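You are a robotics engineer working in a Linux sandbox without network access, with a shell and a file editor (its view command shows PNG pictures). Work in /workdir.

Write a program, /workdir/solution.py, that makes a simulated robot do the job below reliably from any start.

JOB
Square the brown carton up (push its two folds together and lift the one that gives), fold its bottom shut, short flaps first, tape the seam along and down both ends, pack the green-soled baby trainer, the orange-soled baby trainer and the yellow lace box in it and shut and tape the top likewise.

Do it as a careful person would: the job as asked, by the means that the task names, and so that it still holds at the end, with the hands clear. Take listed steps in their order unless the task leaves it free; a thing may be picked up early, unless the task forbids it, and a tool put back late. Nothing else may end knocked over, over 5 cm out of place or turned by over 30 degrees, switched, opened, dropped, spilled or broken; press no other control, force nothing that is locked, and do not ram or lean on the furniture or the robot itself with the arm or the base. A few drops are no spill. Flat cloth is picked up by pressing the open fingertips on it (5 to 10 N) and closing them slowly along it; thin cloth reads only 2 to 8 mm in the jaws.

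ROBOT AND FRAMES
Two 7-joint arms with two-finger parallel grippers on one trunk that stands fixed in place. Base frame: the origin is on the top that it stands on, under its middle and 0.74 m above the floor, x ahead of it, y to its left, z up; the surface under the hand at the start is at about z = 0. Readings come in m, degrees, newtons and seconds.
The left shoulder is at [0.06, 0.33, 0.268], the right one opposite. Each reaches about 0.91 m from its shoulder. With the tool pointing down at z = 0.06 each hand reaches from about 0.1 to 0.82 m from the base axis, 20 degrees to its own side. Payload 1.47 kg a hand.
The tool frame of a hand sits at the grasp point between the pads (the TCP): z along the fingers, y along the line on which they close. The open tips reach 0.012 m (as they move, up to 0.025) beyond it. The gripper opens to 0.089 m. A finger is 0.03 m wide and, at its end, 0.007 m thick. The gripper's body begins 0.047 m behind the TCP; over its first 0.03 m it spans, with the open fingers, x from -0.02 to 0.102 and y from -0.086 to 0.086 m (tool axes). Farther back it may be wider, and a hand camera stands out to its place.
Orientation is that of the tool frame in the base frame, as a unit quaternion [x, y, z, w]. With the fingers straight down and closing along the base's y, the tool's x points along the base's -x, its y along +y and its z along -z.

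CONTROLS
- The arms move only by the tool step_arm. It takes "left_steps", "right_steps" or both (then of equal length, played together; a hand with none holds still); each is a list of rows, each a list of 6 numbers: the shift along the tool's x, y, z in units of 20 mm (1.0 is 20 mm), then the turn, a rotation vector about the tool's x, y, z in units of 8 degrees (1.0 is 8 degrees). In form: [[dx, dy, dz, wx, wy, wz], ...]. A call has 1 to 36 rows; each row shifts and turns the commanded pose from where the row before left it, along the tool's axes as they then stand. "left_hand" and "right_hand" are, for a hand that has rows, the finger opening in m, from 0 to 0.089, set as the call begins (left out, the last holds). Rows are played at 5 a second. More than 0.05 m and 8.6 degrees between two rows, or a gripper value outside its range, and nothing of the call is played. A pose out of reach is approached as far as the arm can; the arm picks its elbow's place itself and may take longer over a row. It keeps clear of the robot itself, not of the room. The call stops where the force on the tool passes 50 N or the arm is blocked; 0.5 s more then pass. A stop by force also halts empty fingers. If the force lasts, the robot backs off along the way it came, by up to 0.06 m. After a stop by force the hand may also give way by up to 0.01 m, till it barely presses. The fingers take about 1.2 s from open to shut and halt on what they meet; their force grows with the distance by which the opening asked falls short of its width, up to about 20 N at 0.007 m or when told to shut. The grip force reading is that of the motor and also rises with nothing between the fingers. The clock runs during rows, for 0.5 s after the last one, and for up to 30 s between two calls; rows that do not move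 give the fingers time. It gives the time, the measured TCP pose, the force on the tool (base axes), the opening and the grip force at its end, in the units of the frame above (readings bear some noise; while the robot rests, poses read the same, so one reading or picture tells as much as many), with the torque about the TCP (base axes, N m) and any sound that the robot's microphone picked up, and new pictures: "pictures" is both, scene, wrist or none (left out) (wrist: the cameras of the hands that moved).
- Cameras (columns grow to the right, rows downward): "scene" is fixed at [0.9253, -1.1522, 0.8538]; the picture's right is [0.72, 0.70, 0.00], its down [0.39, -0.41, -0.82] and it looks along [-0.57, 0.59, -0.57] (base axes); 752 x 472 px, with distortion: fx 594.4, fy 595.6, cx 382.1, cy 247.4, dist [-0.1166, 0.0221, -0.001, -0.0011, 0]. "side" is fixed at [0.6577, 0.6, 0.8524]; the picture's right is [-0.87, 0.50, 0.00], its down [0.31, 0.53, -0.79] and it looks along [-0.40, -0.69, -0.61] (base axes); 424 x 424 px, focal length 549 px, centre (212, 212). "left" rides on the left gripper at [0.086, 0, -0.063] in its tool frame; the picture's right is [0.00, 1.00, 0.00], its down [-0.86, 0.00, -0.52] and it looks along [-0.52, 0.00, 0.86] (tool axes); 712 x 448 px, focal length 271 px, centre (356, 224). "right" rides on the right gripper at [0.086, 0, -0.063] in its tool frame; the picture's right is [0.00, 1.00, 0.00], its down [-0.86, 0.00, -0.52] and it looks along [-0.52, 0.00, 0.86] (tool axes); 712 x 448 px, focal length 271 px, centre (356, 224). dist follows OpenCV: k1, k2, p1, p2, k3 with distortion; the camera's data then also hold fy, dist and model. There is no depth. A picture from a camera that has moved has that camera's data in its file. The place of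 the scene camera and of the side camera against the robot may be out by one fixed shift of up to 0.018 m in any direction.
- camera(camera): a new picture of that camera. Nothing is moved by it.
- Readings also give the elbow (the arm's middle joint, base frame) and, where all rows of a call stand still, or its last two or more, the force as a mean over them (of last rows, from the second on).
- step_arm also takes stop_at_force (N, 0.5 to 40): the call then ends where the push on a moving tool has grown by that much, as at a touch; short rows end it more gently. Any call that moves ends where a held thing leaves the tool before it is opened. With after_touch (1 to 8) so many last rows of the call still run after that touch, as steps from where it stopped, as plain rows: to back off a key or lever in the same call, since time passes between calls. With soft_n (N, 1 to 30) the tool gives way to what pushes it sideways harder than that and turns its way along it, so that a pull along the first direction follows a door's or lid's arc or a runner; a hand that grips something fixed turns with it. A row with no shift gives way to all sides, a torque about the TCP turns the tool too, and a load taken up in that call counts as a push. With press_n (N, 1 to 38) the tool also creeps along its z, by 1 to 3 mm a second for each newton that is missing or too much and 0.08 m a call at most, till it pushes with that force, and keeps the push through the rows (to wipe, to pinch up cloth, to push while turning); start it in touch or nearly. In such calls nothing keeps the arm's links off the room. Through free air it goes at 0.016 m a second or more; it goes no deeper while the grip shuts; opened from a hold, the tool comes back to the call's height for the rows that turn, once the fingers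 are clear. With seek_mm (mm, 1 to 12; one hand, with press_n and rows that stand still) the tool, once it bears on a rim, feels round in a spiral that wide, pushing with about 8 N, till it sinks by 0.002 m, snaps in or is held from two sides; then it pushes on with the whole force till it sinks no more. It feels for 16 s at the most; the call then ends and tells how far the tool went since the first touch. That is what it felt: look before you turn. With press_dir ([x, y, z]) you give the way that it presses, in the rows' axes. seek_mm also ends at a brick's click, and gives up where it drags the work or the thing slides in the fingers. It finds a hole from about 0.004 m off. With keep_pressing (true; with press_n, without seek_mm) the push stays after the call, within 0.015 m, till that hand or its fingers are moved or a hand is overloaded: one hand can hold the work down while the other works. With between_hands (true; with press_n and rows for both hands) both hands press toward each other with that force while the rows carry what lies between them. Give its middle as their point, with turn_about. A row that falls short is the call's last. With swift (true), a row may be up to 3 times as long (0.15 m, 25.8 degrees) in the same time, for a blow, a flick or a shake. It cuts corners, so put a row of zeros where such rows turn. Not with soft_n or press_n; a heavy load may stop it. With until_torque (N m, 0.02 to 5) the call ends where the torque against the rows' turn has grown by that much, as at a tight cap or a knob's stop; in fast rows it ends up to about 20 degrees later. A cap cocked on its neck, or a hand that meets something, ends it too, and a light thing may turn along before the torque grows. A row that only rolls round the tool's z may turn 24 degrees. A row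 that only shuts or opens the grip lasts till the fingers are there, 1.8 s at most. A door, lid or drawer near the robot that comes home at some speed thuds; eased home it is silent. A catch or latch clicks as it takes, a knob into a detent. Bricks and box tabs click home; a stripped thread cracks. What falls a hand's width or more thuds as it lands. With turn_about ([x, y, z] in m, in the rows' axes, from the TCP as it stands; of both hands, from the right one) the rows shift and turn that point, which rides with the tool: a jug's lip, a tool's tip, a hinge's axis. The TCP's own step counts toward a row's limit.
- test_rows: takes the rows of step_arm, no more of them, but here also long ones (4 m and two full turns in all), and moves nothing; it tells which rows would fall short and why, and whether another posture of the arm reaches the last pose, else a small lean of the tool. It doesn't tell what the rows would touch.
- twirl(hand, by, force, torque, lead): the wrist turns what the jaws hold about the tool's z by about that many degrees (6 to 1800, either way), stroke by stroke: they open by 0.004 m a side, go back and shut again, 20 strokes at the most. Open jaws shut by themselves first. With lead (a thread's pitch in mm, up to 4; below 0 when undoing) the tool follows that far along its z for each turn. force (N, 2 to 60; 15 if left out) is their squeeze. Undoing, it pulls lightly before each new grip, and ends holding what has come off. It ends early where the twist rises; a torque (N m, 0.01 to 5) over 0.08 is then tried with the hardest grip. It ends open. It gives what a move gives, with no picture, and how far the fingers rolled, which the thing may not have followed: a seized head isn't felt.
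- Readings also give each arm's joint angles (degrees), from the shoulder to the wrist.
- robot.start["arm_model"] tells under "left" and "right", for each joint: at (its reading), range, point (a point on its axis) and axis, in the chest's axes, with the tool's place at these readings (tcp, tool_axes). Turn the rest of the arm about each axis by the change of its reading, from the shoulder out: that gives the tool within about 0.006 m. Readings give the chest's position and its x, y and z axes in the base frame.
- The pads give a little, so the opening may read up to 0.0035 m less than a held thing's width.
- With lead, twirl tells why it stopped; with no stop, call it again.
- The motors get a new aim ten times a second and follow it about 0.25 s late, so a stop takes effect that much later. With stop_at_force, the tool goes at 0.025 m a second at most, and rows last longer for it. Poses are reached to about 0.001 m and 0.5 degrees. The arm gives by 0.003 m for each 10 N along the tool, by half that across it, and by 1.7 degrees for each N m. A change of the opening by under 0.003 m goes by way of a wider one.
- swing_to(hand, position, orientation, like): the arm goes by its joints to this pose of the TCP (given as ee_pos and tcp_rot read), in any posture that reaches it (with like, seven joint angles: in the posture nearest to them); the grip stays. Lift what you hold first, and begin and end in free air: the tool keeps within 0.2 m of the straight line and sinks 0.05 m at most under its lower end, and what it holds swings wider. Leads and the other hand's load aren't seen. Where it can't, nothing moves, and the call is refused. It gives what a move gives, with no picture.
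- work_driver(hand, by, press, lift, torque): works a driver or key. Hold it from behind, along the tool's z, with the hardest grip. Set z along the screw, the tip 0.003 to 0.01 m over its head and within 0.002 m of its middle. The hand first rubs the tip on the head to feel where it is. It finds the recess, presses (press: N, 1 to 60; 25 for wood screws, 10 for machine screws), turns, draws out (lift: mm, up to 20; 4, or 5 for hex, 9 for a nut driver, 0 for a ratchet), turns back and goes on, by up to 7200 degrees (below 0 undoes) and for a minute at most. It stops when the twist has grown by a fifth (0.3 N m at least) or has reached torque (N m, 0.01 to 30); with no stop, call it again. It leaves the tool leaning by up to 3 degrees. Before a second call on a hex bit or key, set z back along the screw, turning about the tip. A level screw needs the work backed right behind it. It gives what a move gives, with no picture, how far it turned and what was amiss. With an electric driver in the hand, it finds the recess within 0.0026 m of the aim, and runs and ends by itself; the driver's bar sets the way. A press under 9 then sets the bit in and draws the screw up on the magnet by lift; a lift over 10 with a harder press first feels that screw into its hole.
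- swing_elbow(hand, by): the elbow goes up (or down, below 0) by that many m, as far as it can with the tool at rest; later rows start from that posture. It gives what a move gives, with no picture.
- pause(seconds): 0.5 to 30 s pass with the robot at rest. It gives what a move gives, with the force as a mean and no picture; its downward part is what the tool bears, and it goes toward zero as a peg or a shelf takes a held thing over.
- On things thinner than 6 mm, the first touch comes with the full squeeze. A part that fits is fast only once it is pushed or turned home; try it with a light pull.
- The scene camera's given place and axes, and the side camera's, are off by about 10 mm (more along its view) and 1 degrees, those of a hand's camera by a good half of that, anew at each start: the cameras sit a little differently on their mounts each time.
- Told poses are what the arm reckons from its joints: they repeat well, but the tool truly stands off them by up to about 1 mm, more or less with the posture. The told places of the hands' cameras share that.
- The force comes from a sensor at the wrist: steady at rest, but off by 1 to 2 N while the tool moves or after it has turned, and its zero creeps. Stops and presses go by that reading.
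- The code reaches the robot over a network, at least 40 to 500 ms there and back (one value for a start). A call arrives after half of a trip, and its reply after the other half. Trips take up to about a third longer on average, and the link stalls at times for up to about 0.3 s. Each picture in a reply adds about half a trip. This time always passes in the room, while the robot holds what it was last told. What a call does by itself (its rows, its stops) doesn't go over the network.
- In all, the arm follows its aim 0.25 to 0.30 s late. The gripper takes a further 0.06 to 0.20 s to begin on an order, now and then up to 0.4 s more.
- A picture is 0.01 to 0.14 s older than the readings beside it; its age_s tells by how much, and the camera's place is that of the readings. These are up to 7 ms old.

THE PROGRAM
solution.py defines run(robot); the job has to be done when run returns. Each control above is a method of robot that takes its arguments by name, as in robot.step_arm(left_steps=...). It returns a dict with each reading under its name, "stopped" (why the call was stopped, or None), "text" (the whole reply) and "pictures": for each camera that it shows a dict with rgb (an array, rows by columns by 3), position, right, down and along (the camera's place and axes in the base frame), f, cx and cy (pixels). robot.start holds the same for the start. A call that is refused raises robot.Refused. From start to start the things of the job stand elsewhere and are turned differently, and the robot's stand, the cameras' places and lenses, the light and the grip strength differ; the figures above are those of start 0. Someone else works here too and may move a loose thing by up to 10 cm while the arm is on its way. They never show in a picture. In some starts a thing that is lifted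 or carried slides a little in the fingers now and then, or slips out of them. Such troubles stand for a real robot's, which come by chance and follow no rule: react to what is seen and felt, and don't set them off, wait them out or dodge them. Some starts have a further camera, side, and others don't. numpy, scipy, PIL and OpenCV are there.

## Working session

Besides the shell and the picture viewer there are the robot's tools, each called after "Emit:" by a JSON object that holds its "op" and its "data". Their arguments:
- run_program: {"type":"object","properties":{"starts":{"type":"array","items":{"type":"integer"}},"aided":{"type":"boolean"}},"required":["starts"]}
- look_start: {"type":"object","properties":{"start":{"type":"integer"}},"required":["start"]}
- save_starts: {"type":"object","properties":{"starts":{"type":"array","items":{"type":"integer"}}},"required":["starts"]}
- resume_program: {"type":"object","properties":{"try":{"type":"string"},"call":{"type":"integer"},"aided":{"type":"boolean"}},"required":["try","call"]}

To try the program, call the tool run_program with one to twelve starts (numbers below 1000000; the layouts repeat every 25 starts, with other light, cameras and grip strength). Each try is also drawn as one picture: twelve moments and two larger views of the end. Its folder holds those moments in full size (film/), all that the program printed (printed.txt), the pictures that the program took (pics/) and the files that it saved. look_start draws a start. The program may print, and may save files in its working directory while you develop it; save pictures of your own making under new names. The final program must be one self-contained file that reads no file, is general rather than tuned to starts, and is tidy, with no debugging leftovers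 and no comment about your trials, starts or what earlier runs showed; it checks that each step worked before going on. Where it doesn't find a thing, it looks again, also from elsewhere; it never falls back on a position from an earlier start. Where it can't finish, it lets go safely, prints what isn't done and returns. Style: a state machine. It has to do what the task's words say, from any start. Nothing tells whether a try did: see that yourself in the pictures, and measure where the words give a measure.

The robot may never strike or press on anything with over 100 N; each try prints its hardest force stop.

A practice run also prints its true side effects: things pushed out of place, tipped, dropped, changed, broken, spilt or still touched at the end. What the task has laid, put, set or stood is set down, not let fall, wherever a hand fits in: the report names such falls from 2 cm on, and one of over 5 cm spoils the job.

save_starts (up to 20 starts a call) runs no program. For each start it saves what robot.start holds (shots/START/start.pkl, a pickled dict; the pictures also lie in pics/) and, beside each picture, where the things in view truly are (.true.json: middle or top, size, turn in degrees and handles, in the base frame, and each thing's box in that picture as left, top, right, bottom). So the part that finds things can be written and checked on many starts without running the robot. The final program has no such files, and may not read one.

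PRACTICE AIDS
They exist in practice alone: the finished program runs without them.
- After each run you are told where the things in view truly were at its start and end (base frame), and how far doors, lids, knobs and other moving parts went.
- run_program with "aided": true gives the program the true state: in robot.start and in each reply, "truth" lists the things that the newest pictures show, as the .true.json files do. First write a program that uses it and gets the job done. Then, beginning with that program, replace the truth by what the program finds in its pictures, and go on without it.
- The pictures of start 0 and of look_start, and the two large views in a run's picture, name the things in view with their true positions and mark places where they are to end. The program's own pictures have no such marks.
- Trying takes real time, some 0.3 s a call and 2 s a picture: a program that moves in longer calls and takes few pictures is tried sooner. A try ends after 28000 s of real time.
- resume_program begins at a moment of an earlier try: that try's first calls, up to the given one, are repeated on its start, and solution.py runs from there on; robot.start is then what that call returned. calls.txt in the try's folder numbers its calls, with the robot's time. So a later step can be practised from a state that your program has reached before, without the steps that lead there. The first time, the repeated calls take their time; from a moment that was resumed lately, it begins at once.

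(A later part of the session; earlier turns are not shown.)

```bash
cd /workdir && cat src/b_arm.py
```

```text
# ---------------------------------------------------------------- the arms

def chain(link, radius, *points):
    """Balls (link, x, y, z, radius) that fill a tube through the points."""
    balls = []
        count = int(np.ceil(norm(np.subtract(a, b)) / (0.9 * radius)))
        balls += [(link, *p, radius) for p in np.linspace(a, b, count, endpoint=False)]
    return balls + [(link, *points[-1], radius)]


def spin(axis, radians):
    """Rotation matrices about one coordinate axis."""
    i, j = (axis + 1) % 3, (axis + 2) % 3
    R = np.zeros(np.shape(radians) + (3, 3))
    R[..., axis, axis] = 1
    R[..., i, i] = R[..., j, j] = np.cos(radians)
    R[..., j, i] = np.sin(radians)
    R[..., i, j] = -R[..., j, i]
    return R


class Arm:
    """Kinematics of one arm, and its shape as balls. Q is a stack of postures."""

    LIMITS = np.array([[-175, 175], [-116, 118], [-175, 175], [-3, 181], [-175, 175], [-95, 178], [-175, 175]])
    LINKS = np.array([[0, 0, 0], [0, 0, 0], [0, 0, 0], [0.0525, 0, 0.293], [-0.0775, 0, 0.3425],
                      [0, 0, 0], [-0.076, 0, 0.2469]])
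    SHAPE = np.array(
        chain(0, 0.052, (0, 0, -0.22), (0, 0, 0))
        + chain(2, 0.046, (0, 0.075, 0), (0, 0.072, 0.11), (0, 0, 0.15), (0, 0, 0.21))
        + chain(3, 0.046, (0.026, 0, 0.25), (0.0525, 0, 0.293))
        + chain(4, 0.043, (0, -0.065, 0), (-0.0775, -0.06, 0.07), (-0.0775, 0, 0.13), (-0.0775, 0, 0.23))
        + chain(5, 0.038, (0, 0.025, -0.088), (0, 0.05, -0.0625), (0, 0.05, 0))
        + chain(6, 0.042, (0, 0, 0), (-0.076, 0, 0), (-0.076, 0, 0.09))
        + [(7, 0, y, -0.115, 0.037) for y in (-0.015, 0.015)] + [(7, 0, y, -0.075, 0.032) for y in (-0.022, 0.022)]
        + [(7, -0.038, 0, -0.095, 0.024), (7, 0.088, 0, -0.072, 0.02), (7, 0.06, 0, -0.098, 0.015)])
    TOOL_FLIP = np.array([-1, -1, 1])

    def __init__(self, side):
        self.shoulder = np.array([0.06, 0.33 * side, 0.268])
        self.sense = np.array([-side, 1] * 3 + [-side], float)
        self.link = self.SHAPE[:, 0].astype(int)
        self.centres = self.SHAPE[:, 1:4] * [1, -side, 1]
        self.radii = self.SHAPE[:, 4]
        a, b = self.link[:, None], self.link[None]
        self.pairs = np.nonzero((a <= 2) & (b >= 5) | (a == 0) & (b >= 3) | (a == 4) & (b == 7)
                                | (a == 2) & (b == 4) & (self.centres[None, :, 2] > 0.15))

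    def frames(self, Q):
        """Axes and origins of the base, the six inner links and the tool."""
        Q = np.radians(np.atleast_2d(Q)) * self.sense
        R, P = [np.tile(np.eye(3), (len(Q), 1, 1))], [np.tile(self.shoulder, (len(Q), 1))]
        for i in range(7):
            P.append(P[-1] + R[-1] @ self.LINKS[i])
            R.append(R[-1] @ spin(1 if i % 2 else 2, Q[:, i]))
        R[-1] = R[-1] * self.TOOL_FLIP
        return np.stack(R, 1), np.stack(P, 1)

    def tool(self, q):
        R, P = self.frames(q)
        T = shift(P[0, 7])
        T[:3, :3] = R[0, 7]
        return T

    def balls(self, Q, extra):
        """Centres and radii of the arm's balls, followed by extra ones that ride on the tool."""
        R, P = self.frames(Q)
        link = np.r_[self.link, np.full(len(extra), 7)]
        centres = np.vstack([self.centres, extra[:, :3]])
        return P[:, link] + np.einsum('nkij,kj->nki', R[:, link], centres), np.r_[self.radii, extra[:, 3]]

    def spare_travel(self, Q):
        return np.minimum(Q - self.LIMITS[:, 0], self.LIMITS[:, 1] - Q).min(-1)

    def pitch(self, Q):
        """How far the tool is tipped from pointing down, about the line between its pads."""
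        up = self.frames(Q)[0][:, 7, 2]
        return np.degrees(np.arctan2(up[:, 0], -up[:, 2]))

    def postures(self, T):
        """All postures that put the tool at T, one for each branch and setting of the last joint."""
        rolls = np.arange(-170, 171, 5.0)
        q7 = np.radians(np.tile(rolls, 2)) * self.sense[6]
        R6 = (T[:3, :3] * self.TOOL_FLIP) @ spin(2, -q7)
        reach = T[:3, 3] - R6 @ self.LINKS[6] - self.shoulder
        upper, fore = self.LINKS[3], self.LINKS[4]
        with np.errstate(invalid='ignore'):
            bend = np.arccos(((reach ** 2).sum(1) - upper @ upper - fore @ fore) / (2 * norm(upper) * norm(fore)))
            q4 = np.arctan2(upper[0], upper[2]) - np.arctan2(fore[0], fore[2]) + bend
            in_forearm = spin(1, -q4) @ upper + fore
            in_wrist = np.einsum('nji,nj->ni', R6, reach)
            q5 = np.arcsin(-in_wrist[:, 1] / in_forearm[:, 0])
        q5[len(rolls):] = np.pi - q5[len(rolls):]
        q6 = np.arctan2(in_forearm[:, 0] * np.cos(q5), in_forearm[:, 2]) - np.arctan2(in_wrist[:, 0], in_wrist[:, 2])
        R3 = R6 @ spin(1, -q6) @ spin(2, -q5) @ spin(1, -q4)
        Q = np.column_stack([np.arctan2(R3[:, 1, 2], R3[:, 0, 2]), np.arccos(np.clip(R3[:, 2, 2], -1, 1)),
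                             np.arctan2(R3[:, 2, 1], -R3[:, 2, 0]), q4, q5, q6, q7])
        Q = np.vstack([Q, Q * [1, -1, 1, 1, 1, 1, 1] + [np.pi, 0, np.pi, 0, 0, 0, 0]])
        Q = wrap(np.degrees(Q) * self.sense)
        return Q[self.spare_travel(Q) > 0]

    def follow(self, Q, path):
        """The postures by which step_arm takes the tool along the path from each of Q, and the worst miss."""
        Q = np.atleast_2d(Q)
        track, miss = [], np.zeros(len(Q))
        for T in path:
            for gain in (0.5, 1, 1):
                R, P = self.frames(Q)
                axes = np.stack([R[:, i + 1, :, 1 if i % 2 else 2] * self.sense[i] for i in range(7)], 1)
                J = np.concatenate([np.cross(axes, P[:, 7:] - P[:, 1:]), 0.3 * axes], 2)
                E = T[:3, :3] @ R[:, 7].transpose(0, 2, 1)
                error = np.c_[T[:3, 3] - P[:, 7], 0.15 * (E[:, [2, 0, 1], [1, 2, 0]] - E[:, [1, 2, 0], [2, 0, 1]])]
                step = J @ np.linalg.solve(J.transpose(0, 2, 1) @ J + 1e-5 * np.eye(6), error[..., None])
                Q = Q + gain * np.degrees(step[..., 0])
            miss = np.maximum(miss, norm(error, axis=1))
            track.append(Q)
        return np.stack(track, 1), miss


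def tip_length(width):
    """How far the fingertips reach beyond the TCP at an opening."""
    return np.interp(width, [0, 0.03, 0.06, 0.075, OPEN], [0.0245, 0.024, 0.021, 0.017, 0.012])


def finger_balls(width):
    tip = tip_length(width)
    return np.array([(0, s * (width / 2 + out), tip - back, 0.014) for s in (-1, 1)
                     for out, back in ((0.003, 0.012), (0.008, 0.036), (0.018, 0.06), (0.028, 0.08))])


NO_BALLS = np.zeros((0, 4))
BASE = np.eye(4)
MAST = [Block(BASE, (-0.03, 0.03), (-0.03, 0.03), (0, 2)), Block(BASE, (-0.09, 0.07), (-0.035, 0.035), (0, 0.11))]
FENCE = [Block(BASE, (-2, 2), (-2, 2), (-1, 0)), Block(BASE, (0.61, 2), (-2, 2), (0, 2)), Block(BASE, (-2, -0.31), (-2, 2), (0, 2)),
         Block(BASE, (0.18, 2), (0.5, 2), (0, 2)), Block(BASE, (-2, 2), (0.48, 2), (0, 0.2)),
         Block(BASE, (-2, 2), (-2, -0.86), (0, 0.2)), Block(BASE, (0.46, 2), (-2, -0.59), (0, 0.16))]
REST = np.array([-5.0, -44, 0, 132, 0, 92, -5])
SHOULDER_BACK = np.array([135.0, -12, -115, 43, 12, 124, 0])
EASY, FAIR, TOO_AWKWARD = 1.3, 3, 25


class Rig:
    """Moves the arms, keeping them clear of each other and of the known obstacles."""

    def __init__(self, robot):
        self.robot = robot
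        self.reply = robot.start
        self.arms = {hand: Arm(SIDE[hand]) for hand in HANDS}
        self.aim = {hand: self.pose(hand) for hand in HANDS}
        self.load = {hand: NO_BALLS for hand in HANDS}
        self.obstacles = {'mast': MAST, 'fence': FENCE}
        self.dead_ends = collections.defaultdict(list)
        self.sounds = []

    # readings

    def pose(self, hand):
        T = shift(self.reply[hand + '_ee_pos'])
        T[:3, :3] = Rotation.from_quat(self.reply[hand + '_tcp_rot']).as_matrix()
        return T

    def joints(self, hand):
        return np.array(self.reply[hand + '_joint angles'], float)

    def force(self, hand):
        return np.array(self.reply[hand + '_ft_force'], float)

    def width(self, hand):
        return self.reply[hand + '_width']

    # planning

    def balls(self, hand, Q):
        return self.arms[hand].balls(Q, np.vstack([finger_balls(self.width(hand)), self.load[hand]]))

    def clearance(self, hand, Q, touching=None):
        """For each posture the arm's distance from itself and from the room.

        With touching, the obstacles it names do not count, nor do the fingers and their load.
        """
        arm = self.arms[hand]
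        centres, radii = self.balls(hand, Q)
        i, j = arm.pairs
        own = (norm(centres[:, i] - centres[:, j], axis=2) - radii[i] - radii[j]).min(1)
        moving = slice(np.count_nonzero(arm.link == 0), len(radii) if touching is None else len(arm.link))
        blocks = [b for name, group in self.obstacles.items() if name not in (touching or ()) for b in group]
        room = np.min([(b.distance(centres[:, moving]) - radii[moving]).min(1) for b in blocks], axis=0)
        trunk, held = slice(np.count_nonzero(arm.link <= 4)), slice(len(arm.link), None)
        return own, np.minimum(room, ball_gap(centres[:, trunk], radii[trunk], centres[:, held], radii[held]))

    def spacing(self, hand, Q):
        """For each posture the arm's distance from the other arm as it stands."""
        return ball_gap(*self.balls(hand, Q), *self.balls(OTHER[hand], self.joints(OTHER[hand])))

    def tracks(self, hand, path, alone):
        """The joint tracks by which the arm can follow a path, with their strain, the easiest first.

        An arm is reluctant to turn its wrist over, and if it works alone, to turn its shoulder round.
        """
        arm = self.arms[hand]
        starts = arm.postures(path[0])
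        for posture in self.dead_ends[hand]:
            starts = starts[np.abs(starts - posture).max(1) > 40]
        if not len(starts):
            return []
        Q, miss = arm.follow(starts, path)
        jump = np.abs(np.diff(Q, axis=1, prepend=Q[:, :1])).max((1, 2))
        strain = (shortfall(arm.spare_travel(Q).min(1), 22, 6) + (jump / 25) ** 2 + 1000 * (miss > 0.01)
                  + ((Q[:, :, [1, 2, 4]] / [90, 200, 200]) ** 2).sum(2).mean(1)
                  + (2 + 6 * alone) * (Q[:, 0, 5] < 0) + alone * ((Q[:, 0, [0, 2]] / 135) ** 4).sum(1)
                  + (((Q[:, 0] - self.joints(hand)) / [250, 250, 250, 250, 250, 250, 600]) ** 2).sum(1))
        Q = Q[:, spread(len(path), 40)]
        return [(strain[k], Q[k]) for k in np.argsort(strain) if strain[k] < TOO_AWKWARD]

    def plan(self, ways, touching=(), partner=None, limit=TOO_AWKWARD):
        """The cost and the joint tracks of the easiest manner to follow the ways; no tracks if all cost over the limit.

        With a way for one hand only, partner is the posture of the other arm.
        """
        options = {hand: self.tracks(hand, path, len(ways) == 1) for hand, path in fill_in(ways, 0.03, 8).items()}
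        for hand in set(HANDS) - set(ways):
            options[hand] = [(0, np.array([self.joints(hand) if partner is None else partner]))]

        @functools.cache
        def examine(hand, k):
            cost, Q = options[hand][k]
            if hand in ways:
                own, room = (d.min() for d in self.clearance(hand, Q, touching))
                cost += shortfall(own, 0.072, 0.006) + shortfall(room, 0.025, 0.007)
            return cost, self.balls(hand, Q)

        best = np.inf, None
        for (i, (left_strain, left)), (j, (right_strain, right)) in itertools.product(*(enumerate(options[hand]) for hand in HANDS)):
            if left_strain + right_strain < limit and examine(LEFT, i)[0] + right_strain < limit:
                cost = examine(LEFT, i)[0] + examine(RIGHT, j)[0]
                if cost < limit:
                    cost += shortfall(ball_gap(*examine(LEFT, i)[1], *examine(RIGHT, j)[1]).min(), 0.06, 0.011)
                if cost < limit:
                    best, limit = (cost, {LEFT: left, RIGHT: right}), cost
        return best

    def choose(self, ways, touching=(), hands=HANDS, enough=EASY):
        """The first of the ways that one arm follows easily enough while the other gives room, or else
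        the least awkward: (cost, hand, index)."""
        best = TOO_AWKWARD, None, None
        for (index, way), hand in itertools.product(enumerate(ways), hands):
            cost = self.plan({hand: way}, touching, giving_room(hand, way), 0.9 * best[0])[0]
            if cost < best[0]:
                best = cost, hand, index
            if cost < enough:
                break
        return best

    def route(self, hand, goal, attempt=0):
        """Postures through which the arm can swing to the goal, or None. Each attempt finds another way.

        Two trees of free swings grow from both ends till they meet. What the hand carries is
        not tipped about the line between the pads, on which it could turn.
        """
        arm, start = self.arms[hand], self.joints(hand)
        ends = np.array([start, goal])
        at_ends = np.array([*self.clearance(hand, ends), self.spacing(hand, ends)]) - 0.004
        random, berth = np.random.default_rng(attempt), (0, 0.012, 0, 0.025, 0.005)[attempt]
        lever = norm(self.load[hand][:, :3], axis=1).max(initial=0)
        pitches, first, last = arm.pitch(ends), arm.tool(start), arm.tool(goal)

        def free(Q):
            away = np.abs(Q[:, None] - ends).max(2)
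            needed = np.minimum((at_ends[:, None] + (0.0002 + berth / 40) * away).min(2), np.add([[0.05], [0.03], [0.06]], berth))
            distances = np.array([*self.clearance(hand, Q), self.spacing(hand, Q)])
            tipped = np.abs(arm.pitch(Q) - pitches.mean()) - np.ptp(pitches) / 2
            return (distances > needed).all(0) & (tipped * lever < 2) & (arm.spare_travel(Q) > min(8, *arm.spare_travel(ends)) - 1)

        def advance(a, b):
            """b, if the arm gets there from a; else a posture well before it is blocked."""
            line = np.linspace(a, b, int(np.abs(a - b).max() / 3) + 2)
            for k in range(1, len(line), 12):
                blocked = np.flatnonzero(~free(line[k:k + 12]))
                if len(blocked):
                    return line[int(0.7 * (k + blocked[0] - 1))]
            return b

        def over_the_way(scatter, tree):
            """A posture that holds the tool over its straight way."""
            share = np.clip(random.uniform(-0.2, 1.2), 0, 1)
            q = start + share * (goal - start) + random.normal(0, scatter, 7)
            T = blend(first, last, share)
            T[:3, 3] += random.uniform((-1, -1, 0), (1, 1, 2)) * scatter / 250
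            yaw, lean = random.normal(0, scatter, 2)
            T[:3, :3] = (turn(Z, yaw / 2) @ turn(np.cross(Z, T[:3, 1]), lean) @ T)[:3, :3]
            return min(arm.postures(T), key=lambda option: norm(option - q), default=q)

        def wrist_high(scatter, tree):
            shares = np.clip(random.uniform(-0.5, 1.5, 2), 0, 1).repeat((4, 3))
            q = start + shares * (goal - start) + random.normal(0, scatter / 2, 7)
            q[[1, 3]] = q[1] * random.uniform(), random.uniform(50, 120)
            return q

        def near_the_tree(scatter, tree):
            return tree[random.integers(len(tree))][-1] + random.normal(0, 1.5 * scatter, 7) * random.integers(2, size=7)

        def grow(tree, target):
            branch = min(tree, key=lambda branch: norm((branch[-1] - target) * [1, 1, 1, 1, 0.6, 0.6, 0.3]))
            tree.append([*branch, advance(branch[-1], target)])
            return tree[-1] if (tree[-1][-1] != branch[-1]).any() else tree.pop()

        if at_ends[2, 1] < 0.01:
            return None
        if attempt < 2 and advance(start, goal) is goal:
            return [goal]
        trees = [[start]], [[goal]]
        for k in range(700):
            sample = (over_the_way, wrist_high, near_the_tree)[0 if lever > 0.1 else k // 2 % 3]
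            branch = grow(trees[k % 2], sample(random.uniform(5, min(25 + k / 4, 60)), trees[k % 2]))
            other = grow(trees[1 - k % 2], branch[-1])
            if other[-1] is branch[-1]:
                way, stops = (other + branch[::-1] if k % 2 else branch + other[::-1]), [start]
                while len(way) > 1:
                    beyond = range(len(way) - 1 - (len(stops) == 1), 1, -1)
                    way = way[next((i for i in beyond if advance(way[0], way[i]) is way[i]), 1):]
                    stops.append(way[0])
                return stops[1:]
        return None

    # motion

    def take_in(self, reply):
        self.reply = reply
        for line in reply['text'].splitlines():
            if line.startswith('heard:'):
                self.sounds += [word.strip() for word in line[6:].split(',')]

    def swing(self, hand, goal):
        """One straight move of the joints, in halves where the tool would stray far; returns whether it got there."""
        arm, start = self.arms[hand], self.joints(hand)
        T = arm.tool(goal)
        places = arm.frames(np.linspace(start, goal, 9))[1][:, 7]
        strays = (norm(places - np.linspace(places[0], places[-1], 9), axis=1).max() > 0.14
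                  or places[:, 2].min() < places[[0, -1], 2].min() - 0.03)
        if not strays:
            try:
                self.take_in(self.robot.swing_to(hand=hand, position=T[:3, 3].tolist(), like=goal.tolist(),
                                                 orientation=Rotation.from_matrix(T[:3, :3]).as_quat().tolist()))
            except self.robot.Refused:
                if np.abs(goal - start).max() < 15:
                    return False
            else:
                self.aim[hand] = self.pose(hand) if self.reply['stopped'] else T
                if self.reply['stopped']:
                    raise Trouble(f'the {hand} arm was stopped on its way')
                return self.stands_at(hand, goal)
        return self.swing(hand, (start + goal) / 2) and self.swing(hand, goal)

    def travel(self, hand, goal):
        for attempt in range(5):
            stops = self.route(hand, goal, attempt)
            if stops is None and attempt == 0:
                break
            if stops is not None and all(self.swing(hand, q) for q in stops):
                return True
        return False

    def ready(self, ways, touching=()):
        """Brings each hand to the start of its way, in a posture that suits all of the way."""
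        for _ in range(4):
            cost, tracks = self.plan(ways, touching)
            if cost > TOO_AWKWARD:
                break
            order = sorted(ways, key=lambda hand: -self.spacing(hand, tracks[hand][:1])[0])
            if len(ways) > 1 and self.route(order[0], tracks[order[0]][0]) is None:
                self.rest(order[1])
            if all(self.travel(hand, tracks[hand][0]) for hand in order):
                stuck = self.falling_short(ways)
                if not stuck:
                    return
            else:
                stuck = [hand for hand in order if not self.stands_at(hand, tracks[hand][0])]
            for hand in stuck[:1]:
                self.dead_ends[hand].append(tracks[hand][0])
        raise Trouble('the work is out of reach for the ' + ' and '.join(ways) + ' arm')

    def falling_short(self, ways):
        """The hands that, by the robot's own reckoning, would not get along their ways."""
        paths = fill_in(ways, 0.06, 16)
        count = max(map(len, paths.values()))
        if count == 1:
            return []
        text = self.robot.test_rows(**{hand + '_steps': rows_along([path[k] for k in spread(count, 37)])
                                       for hand, path in paths.items()})['text']
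        return [hand for hand in ways if hand + ' hand would fall short' in text]

    def stands_at(self, hand, posture):
        return np.abs(self.joints(hand) - posture).max() < 12

    def rest(self, hand, posture=REST):
        """Takes the hand up and out of the way, if need be after the other."""
        if not (self.stands_at(hand, posture) or self.travel(hand, posture)
                or self.travel(OTHER[hand], REST) and self.travel(hand, posture)):
            raise Trouble(f'the {hand} arm has no free way')

    def ready_alone(self, hand, way, touching=()):
        """As ready, for one hand, to which the other arm gives room."""
        if not self.stands_at(OTHER[hand], SHOULDER_BACK):
            self.rest(OTHER[hand], giving_room(hand, way))
        self.ready({hand: way}, touching)

    def move(self, ways, widths=None, step=0.025, angle=6.0, settle=0, **options):
        """Takes the hands through their poses together; returns whether they got to the end."""
        paths = fill_in({hand: [self.aim[hand], *way] for hand, way in ways.items()}, step, angle)
        paths = {hand: path[1:] + path[-1:] * settle for hand, path in paths.items()}
        options.update({hand + '_hand': float(width) for hand, width in (widths or {}).items()})
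        done = 0
        while done < max(map(len, paths.values())):
            for hand, path in paths.items():
                part = [self.aim[hand], *path[done:done + 36]]
                options[hand + '_steps'], self.aim[hand] = rows_along(part), part[-1]
            self.take_in(self.robot.step_arm(**options))
            stopped = self.reply['stopped'] or ''
            if not stopped and 'out of reach' not in self.reply['text']:
                done += 36
                continue
            self.aim.update({hand: self.pose(hand) for hand in (HANDS if stopped else ways)})
            # Fingers that come off card they pressed on are reported as if they had lost it.
            parted = re.search(r'row (\d+) \((\w+) hand\): the held thing left', stopped)
            if not parted or len(self.load[parted[2]]):
                return False
            done += max(int(parted[1]) - 2, 0)
        return True

    def follow(self, ways, **options):
        """As move, for a motion that has to get to its end."""
        if not self.move(ways, **options):
            raise Trouble('a move of the ' + ' and '.join(ways) + ' hand was cut short')

    def grip(self, widths):
        widths = {hand: width for hand, width in widths.items() if abs(width - self.width(hand)) > 0.001}
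        if widths:
            self.move({hand: [self.aim[hand]] for hand in widths}, widths, settle=1)

    def touch(self, hand, T, force):
        """Moves slowly toward T; returns whether the hand met something."""
        self.move({hand: [T]}, step=0.002, stop_at_force=force)
        return bool(self.reply['stopped'])


def giving_room(hand, way):
    """The posture in which the other arm leaves the hand room for its way."""
    return SHOULDER_BACK if min(SIDE[hand] * T[1, 3] for T in way) < -0.09 else REST


def rows_along(path):
    steps = [inv(a) @ b for a, b in zip(path, path[1:])]
    return [np.r_[T[:3, 3] / 0.02, rotation_vector(T) / 8].tolist() for T in steps]


def spread(count, most):
    """At most so many indices, spread evenly from the first to the last of count."""
    return np.unique(np.linspace(0, count - 1, most).round().astype(int))


def ball_gap(centres_a, radii_a, centres_b, radii_b):
    """The least distance between two sets of balls, for each of a stack of such sets."""
    squares = ((centres_a ** 2).sum(2)[:, :, None] + (centres_b ** 2).sum(2)[:, None]
               - 2 * centres_a @ centres_b.transpose(0, 2, 1))
    return (np.sqrt(np.maximum(squares, 0)) - radii_a[:, None] - radii_b).min((1, 2))


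def shortfall(value, wanted, scale):
    return (np.maximum(0, wanted - value) / scale) ** 2
```

```bash
cd /workdir && cat src/a_geom.py src/c_things.py src/d2_eyes.py
```

```text
"""Squares up a flat carton, shuts and tapes its bottom, packs it, and shuts and tapes its top.

Lengths are in metres and angles in degrees; a pose is a 4 x 4 matrix in the base frame.
The job is the state machine in class Job; Eyes finds things, Rig moves the arms.
"""
import collections
import functools
import itertools
import re

import cv2
import numpy as np
from numpy.linalg import inv, norm
from scipy.ndimage import map_coordinates
from scipy.optimize import least_squares
from scipy.spatial.transform import Rotation

LEFT, RIGHT = 'left', 'right'
HANDS = (LEFT, RIGHT)
SIDE = {LEFT: 1, RIGHT: -1}
OTHER = {LEFT: RIGHT, RIGHT: LEFT}
X, Y, Z = np.eye(3)
OPEN = 0.089


class Trouble(Exception):
    """A step did not come out as it should."""


# ---------------------------------------------------------------- geometry

def sin(angle):
    return np.sin(np.radians(angle))


def cos(angle):
    return np.cos(np.radians(angle))


def wrap(angle, period=360):
    return (angle + period / 2) % period - period / 2


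def shift(*offset):
    T = np.eye(4)
    T[:3, 3] = np.ravel(offset)
    return T


def turn(axis, angle):
    T = np.eye(4)
    T[:3, :3] = Rotation.from_rotvec(np.radians(angle) * np.asarray(axis)).as_matrix()
    return T


def on_table(x, y, yaw=0.0):
    return shift(x, y, 0) @ turn(Z, yaw)


def yaw_of(T):
    return np.degrees(np.arctan2(T[1, 0], T[0, 0]))


def raised(T, height):
    return shift(0, 0, height) @ T


def apply(T, points):
    return np.asarray(points, float) @ T[:3, :3].T + T[:3, 3]


def down(heading):
    """The tool pointing down, with its camera toward the heading."""
    return turn(Z, heading) @ turn(X, 180)


def gap(a, b):
    """Distance and angle between two poses."""
    cosine = (np.trace(a[:3, :3].T @ b[:3, :3]) - 1) / 2
    return norm(a[:3, 3] - b[:3, 3]), np.degrees(np.arccos(np.clip(cosine, -1, 1)))


def rotation_vector(T):
    return Rotation.from_matrix(T[:3, :3]).as_rotvec(degrees=True)


def blend(a, b, share):
    T = a @ turn(rotation_vector(inv(a) @ b), share)
    T[:3, 3] += share * (b[:3, 3] - a[:3, 3])
    return T


def fill_in(ways, step, angle):
    """Cuts each hand's list of poses into short steps that the hands take together."""
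    paths = {hand: [way[0]] for hand, way in ways.items()}
    for i in range(1, max(map(len, ways.values()))):
        legs = {hand: (paths[hand][-1], way[min(i, len(way) - 1)]) for hand, way in ways.items()}
        count = max(1, int(np.ceil(max(np.max(np.divide(gap(*leg), (step, angle))) for leg in legs.values()))))
        for hand, leg in legs.items():
            paths[hand] += [blend(*leg, (k + 1) / count) for k in range(count)]
    return paths


class Block:
    """A box in a frame, given by its ranges along that frame's axes."""

    def __init__(self, frame, *ranges):
        self.frame = frame @ shift(np.mean(ranges, axis=1))
        self.back = inv(self.frame)
        self.half = np.ptp(ranges, axis=1) / 2

    def distance(self, points):
        excess = np.abs(apply(self.back, points)) - self.half
        return norm(np.maximum(excess, 0), axis=-1) + np.minimum(excess.max(-1), 0)


def nearest(blocks, points):
    return min(block.distance(points).min() for block in blocks)


# ---------------------------------------------------------------- the things

GREEN, ORANGE, LACES = 'green-soled trainer', 'orange-soled trainer', 'lace box'
GUN, CARTON, LEAFLET = 'tape gun', 'carton', 'leaflet'
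GOODS = (LACES, ORANGE, GREEN)

# A thing's frame lies on the table under it. A trainer's x points to its toe, the gun's to its nose.
EXTENT = {GREEN: ((-0.074, 0.074), (-0.0265, 0.0265), (0, 0.058)),
          ORANGE: ((-0.074, 0.074), (-0.0265, 0.0265), (0, 0.058)),
          LACES: ((-0.045, 0.045), (-0.02, 0.02), (0, 0.026)),
          GUN: ((-0.153, 0.153), (-0.056, 0.069), (0, 0.058))}

# The carton's y runs along its seams. While it lies, its frame is under the long wall that is
# lowest, its top flaps point along x, and the fold that gives is toward -y.
LENGTH, WIDTH, WALL, FLAP, CARD = 0.22, 0.15, 0.092, 0.075, 0.004
TUBE = WALL + 2 * FLAP
END, FLANK = LENGTH / 2 + CARD, WIDTH / 2 + CARD

# The stances that the carton goes through, with its reach along x and its height in each.
FLAT, LYING, INVERTED, ON_SIDE, UPRIGHT = 'flat', 'lying', 'inverted', 'on its side', 'upright'
REACH = {FLAT: TUBE / 2, LYING: TUBE / 2, INVERTED: FLANK, ON_SIDE: 0.0855, UPRIGHT: FLANK}
HEIGHT = {FLAT: 0.013, LYING: 2 * FLANK, INVERTED: 0.171, ON_SIDE: 2 * FLANK, UPRIGHT: 0.096}
SHEET = ((-TUBE / 2, TUBE / 2), (-LENGTH / 2 - WIDTH, LENGTH / 2), (0, HEIGHT[FLAT]))

GUN_GRIP, GUN_ROLLER, GUN_NOSE, ROLLER_RADIUS = (-0.112, -0.012, 0.03), (0.139, -0.044, 0.029), (0.151, 0, 0), 0.012
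GUN_BALLS = np.array([(0.139, -0.044, z, 0.013) for z in (0.01, 0.029, 0.048)]
                     + [(0.105, -0.015, z, 0.018) for z in (0.012, 0.044)]
                     + [(0.035 + 0.032 * cos(a), 0.015 + 0.032 * sin(a), z, 0.024)
                        for a in range(0, 360, 45) for z in (0.016, 0.042)]
                     + [(x, -0.012, 0.029, 0.02) for x in (-0.035, -0.07)])

# The leaflet's frame is at the middle of its front edge, with x pointing in under its face.
LEAFLET_WIDTH, LEAFLET_FACE, LEAFLET_LEAN = 0.42, 0.297, 26.8


def corners(ranges):
    return np.array(list(itertools.product(*ranges)), float)


def footprint(name, pose):
    """Points spread over the patch of table that a thing covers."""
    along, across, _ = EXTENT[name]
    return apply(pose, corners((np.linspace(*along, 7), np.linspace(*across, 3), [0.01])))


def blocks_of(name, pose):
    if name == LEAFLET:
        across = -LEAFLET_WIDTH / 2, LEAFLET_WIDTH / 2
        return [Block(pose @ turn(Y, LEAFLET_LEAN), (0, 0.06), across, (0, LEAFLET_FACE)), Block(pose, (0.01, 0.2), across, (0, 0.01))]
    return [Block(pose, *EXTENT[name])]


def carton_blocks(pose, stance):
    if stance == FLAT:
        return [Block(pose, *SHEET)]
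    flaps = 0.06 if stance in (INVERTED, UPRIGHT) else 0
    return [Block(pose, (-REACH[stance], REACH[stance]), (-END, END), (0, HEIGHT[stance] + flaps))]


def oval(x, y, z, length, width=None, count=12):
    angles = np.linspace(0, 360, count, endpoint=False)
    return np.c_[x + length / 2 * cos(angles), y + (width or length) / 2 * sin(angles), np.full(count, z)]


def border(ranges, out):
    """Points round the top of a box, this far outside it."""
    along, across = (np.linspace(low - out, high + out, 5) for low, high in ranges[:2])
    return np.array([(x, y, ranges[2][1]) for x in along for y in across if x in along[::4] or y in across[::4]])


# A thing is found by its marks, and then measured by the outlines of its parts, which are listed by colour.
# The parts may depend on further values, each within about its spread of 0.
Looks = collections.namedtuple('Looks', 'marks parts spreads', defaults=[()])


def box_looks(colour, ranges):
    marks = [(colour, border(ranges, -0.006)), ('not ' + colour, border(ranges, 0.008))]
    return Looks(marks, lambda: {colour: [corners(ranges)]})


def trainer_looks(colour):
    marks = [('pale', oval(-0.042, 0, 0.057, 0.02, 0.008)), (colour, oval(-0.043, 0, 0.057, 0.044, 0.028)),
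             (colour, oval(-0.004, 0, 0.052, 0.03, 0.01)), ('black', oval(0.042, 0, 0.035, 0.02, 0.012))]
    heel = np.vstack([oval(-0.04, 0, 0.003, 0.068, 0.047), oval(-0.042, 0, 0.03, 0.06, 0.042), oval(-0.044, 0, 0.057, 0.05, 0.03)])
    front = np.vstack([oval(0.014, 0, 0.004, 0.11, 0.054), oval(0.02, 0, 0.02, 0.108, 0.052), oval(-0.01, 0, 0.05, 0.04, 0.02)])
    return Looks(marks, lambda: {'not grey': [heel, front], 'pale': [oval(-0.042, 0, 0.0578, 0.036, 0.019, 24)]})


def gun_looks(held=False):
    """While it is held, the gun may also have turned about the line between the pads, and slid across them."""
    marks = [('red', oval(0.035, 0.015, 0.056, 0.056)), ('orange', oval(0.035, 0.015, 0.054, 0.093)),
             ('red', oval(-0.09, -0.012, 0.04, 0.11, 0.008))]
    hub = oval(0.035, 0.015, 0.055, 0.073, count=24)
    handle = np.array([(x, -0.012 + y, 0.029 + z) for x in (-0.152, -0.026) for y, z, _ in oval(0, 0, 0, 0.024, 0.036)])

    def parts(pivot=0.0, slide=0.0):
        slip = raised(shift(GUN_GRIP), slide) @ turn(Y, pivot) @ inv(shift(GUN_GRIP))
        return {'red': [apply(slip, hub), apply(slip, handle)]}

    return Looks(marks, parts, (10, 0.002) if held else ())


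def carton_looks(stance, flaps):
    """The squared carton. Its shape has a skew and, while it stands, a change of angle for each upper flap."""
    reach, height = REACH[stance], HEIGHT[stance]
    inside = np.add(((-reach, reach), (-END, END), (0, height)), (CARD, -CARD))

    def parts(skew=0.0, *bends):
        shear = np.eye(4)
        shear[1, 0 if flaps else 2] = skew
        shapes = [np.vstack([corners(inside + CARD * np.outer(axis, (-1, 1))) for axis in (X, Y, Z)])]
        for k, bend in enumerate(bends):
            out, half, z = ((LENGTH / 2, WIDTH / 2 - CARD, height - 2 * CARD), (WIDTH / 2, LENGTH / 2, height - CARD))[k % 2]
            hinge = turn(Z, 90 - 90 * k) @ shift(out, 0, z) @ turn(Y, -flaps[k % 2] - bend)
            shapes.append(apply(hinge, corners(((0, CARD), (-half, half), (0, FLAP)))))
        return {'card': [apply(shear, shape) for shape in shapes]}

    marks = [('card', border(((-reach, reach), (-END, END), (0, z)), -0.007)) for z in (0.007, height - 0.007)]
    if flaps and not flaps[1]:
        marks.append(('card', corners(((-WIDTH / 2, WIDTH / 2), (-0.1, 0, 0.1), [height + FLAP - 0.02]))))
    return Looks(marks, parts, (0.05, 8, 8, 8, 8) if flaps else (0.05,))


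LOOKS = {GREEN: trainer_looks('green'), ORANGE: trainer_looks('orange'), GUN: gun_looks(),
         LACES: box_looks('yellow', EXTENT[LACES]), CARTON: box_looks('card', SHEET)}


# ---------------------------------------------------------------- looking

HAND_CAMERA = shift(0.086, 0, -0.063) @ turn(Y, -31.16) @ turn(Z, 90)
POLE_BALLS = np.array(chain(0, 0.018, (0, 0, 0.03), (0, 0, 0.7)))[:, 1:]
TABLE, MAP_CELL = ((-0.1, 0.55), (-0.8, 0.45)), 0.01
ALL_YAWS = np.arange(0, 360, 6)

# Viewpoints: where the camera is, what it looks at, and the heading of the picture's top.
SURVEY = {LEFT: [((0.40, 0.25, 0.46), (0.22, 0.22, 0), 0), ((0.26, 0.04, 0.46), (0.24, 0.1, 0), -80),
                 ((0.17, 0.08, 0.48), (0.3, 0.05, 0), -160), ((0.36, 0.05, 0.50), (0.15, -0.05, 0), 0)],
          RIGHT: [((0.40, -0.25, 0.46), (0.22, -0.22, 0), 0), ((0.26, -0.04, 0.46), (0.24, -0.1, 0), 80),
                  ((0.17, -0.12, 0.48), (0.33, -0.15, 0), 160), ((0.3, -0.62, 0.46), (0.18, -0.58, 0), -40)]}
WIDER_SURVEY = {LEFT: [((0.42, 0.36, 0.42), (0.3, 0.34, 0), 0), ((0.14, 0.09, 0.42), (0.04, 0.18, 0), -50)],
                RIGHT: [((0.42, -0.45, 0.42), (0.32, -0.45, 0), 0), ((0.03, -0.66, 0.46), (0.02, -0.55, 0), -90),
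                        ((0.14, -0.09, 0.42), (0.04, -0.18, 0), 50)]}


def viewing(eye, target, heading):
    """The pose of the tool for a viewpoint."""
    along = np.subtract(target, eye) / norm(np.subtract(target, eye))
    right = np.cross(along, (cos(heading), sin(heading), 0))
    T = shift(eye)
    T[:3, :3] = np.column_stack([right / norm(right), np.cross(along, right / norm(right)), along])
    return T @ inv(HAND_CAMERA)


def around(T, distance, angle):
    """The area and the yaws of the poses near T."""
    return T[:2, 3:] + [-distance, distance], yaw_of(T) + np.arange(-angle, angle + 1, 6)


class Eyes:
    """Finds things with the hands' cameras, and keeps their places and the rig's obstacles up to date."""

    def __init__(self, rig):
        self.rig = rig
        self.mounts, self.greys = dict.fromkeys(HANDS, BASE), dict.fromkeys(HANDS, PLAIN_GREY)
        self.places = {}
        self.stance, self.flaps = FLAT, None
        self.bare_map = None

    def view(self, hand):
        rig = self.rig
        picture = rig.robot.camera(camera=hand)['pictures'][hand]
        arms = [np.c_[centres[0], radii] for centres, radii in (rig.balls(arm, rig.joints(arm)) for arm in HANDS)]
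        return View(hand, picture, np.vstack([*arms, POLE_BALLS]), self.mounts[hand], self.greys[hand])

    def tour(self, viewpoints):
        rig, views = self.rig, []
        for hand in HANDS:
            rig.rest(OTHER[hand])
            for viewpoint in viewpoints[hand]:
                rig.ready({hand: [viewing(*viewpoint)]})
                views.append(self.view(hand))
        return views

    def survey(self, names):
        """Looks the table over for the named things, and learns from the pictures how the cameras see."""
        rig = self.rig
        if not self.places:
            rig.obstacles[LEAFLET] = [Block(BASE, (0.15, 1), (-1, 1), (0, 0.28)), Block(BASE, (-1, -0.08), (-1, 1), (0, 0.28))]
        views = [self.view(hand) for hand in HANDS]
        for viewpoints in (SURVEY, WIDER_SURVEY):
            views += self.tour(viewpoints)
            pairs = match_features(views)
            self.mounts = calibrate(pairs)
            self.greys = {hand: table_grey([view for view in views if view.hand == hand]) for hand in HANDS}
            for view in views:
                view.adjust(self.mounts[view.hand], self.greys[view.hand])
            names = [name for name in names if not self.find(name, views, TABLE, ALL_YAWS)]
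            if not names:
                break
        leaflet = find_leaflet(pairs, self.mounts)
        if leaflet is not None:
            self.note(LEAFLET, leaflet)
        elif LEAFLET not in self.places:
            rig.obstacles[LEAFLET] = rig.obstacles[LEAFLET][-1:]
        self.map_table(views)
        if names:
            raise Trouble(f'the {names[0]} is nowhere to be seen')

    def map_table(self, views):
        """Marks where there is table with nothing on it but things of the job."""
        cells = np.stack(np.meshgrid(*(np.arange(*span, MAP_CELL) for span in TABLE), 0, indexing='ij'), -1)[:, :, 0]
        self.bare_map = np.nan_to_num(share_of(views, 'grey', cells)) > 0.25
        for name in (*GOODS, GUN, CARTON):
            for block in self.rig.obstacles.get(name, ()):
                self.bare_map |= block.distance(cells) < 0.012

    def bare(self, points):
        cells = (points[:, :2] - np.array(TABLE)[:, 0]) / MAP_CELL
        return map_coordinates(self.bare_map, cells.T, order=0).all()

    def note(self, name, place):
        self.places[name] = place
        self.rig.obstacles[name] = carton_blocks(place, self.stance) if name == CARTON else blocks_of(name, place)

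    def expect(self, stance, flaps=None, place=None):
        """Takes on what the hands have done to the carton; flaps are the angles of the short and the long ones."""
        self.stance, self.flaps = stance, flaps
        self.note(CARTON, self.places[CARTON] if place is None else place)

    def find(self, name, views, area, yaws):
        squared = name == CARTON and self.stance != FLAT
        looks = carton_looks(self.stance, self.flaps) if squared else LOOKS[name]
        fit, place, _ = locate(views, looks, area, yaws, [self.places[name]] if squared else [])
        if fit < 0.45:
            return False
        if name == CARTON and name not in self.places:
            place = facing_sheet(views, place)
        elif name == CARTON and gap(place, self.places[name])[1] > 90:
            place = place @ on_table(0, 0 if squared else -WIDTH, 180)
        self.note(name, place)
        return True

    def spot(self, name, *hands, distance=0.03, angle=18):
        """Measures, from where the hands are, a thing that ought to be about where it was."""
        if not self.find(name, [self.view(hand) for hand in hands], *around(self.places[name], distance, angle)):
            raise Trouble(f'the {name} is not where it was')
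        return self.places[name]

    def look_at(self, name):
        """Measures a thing from well above it."""
        ways = [[shift(self.places[name][:3, 3]) @ down(heading) @ shift(0.04, 0, -0.24)] for heading in range(0, 360, 45)]
        _, hand, index = self.rig.choose(ways)
        if not hand:
            raise Trouble(f'no hand gets over the {name}')
        self.rig.ready_alone(hand, ways[index])
        return self.spot(name, hand, distance=0.13, angle=180)

    def carton(self):
        """Measures the carton from above both its ends."""
        self.rig.ready(both(lambda hand: [edge_on(hand, (0.255, 0.115 * SIDE[hand] - 0.035, 0.35), 12)]))
        self.rig.grip(both(lambda hand: OPEN))
        return self.spot(CARTON, *HANDS, distance=0.13, angle=36)

    def in_carton(self, name, hand):
        floor = self.places[CARTON]
        place, score = search([self.view(hand)], LOOKS[name].marks, *around(floor, LENGTH / 2, 180))
        return score > 0.35 and abs((inv(floor) @ place)[0, 3]) < WIDTH / 2
```

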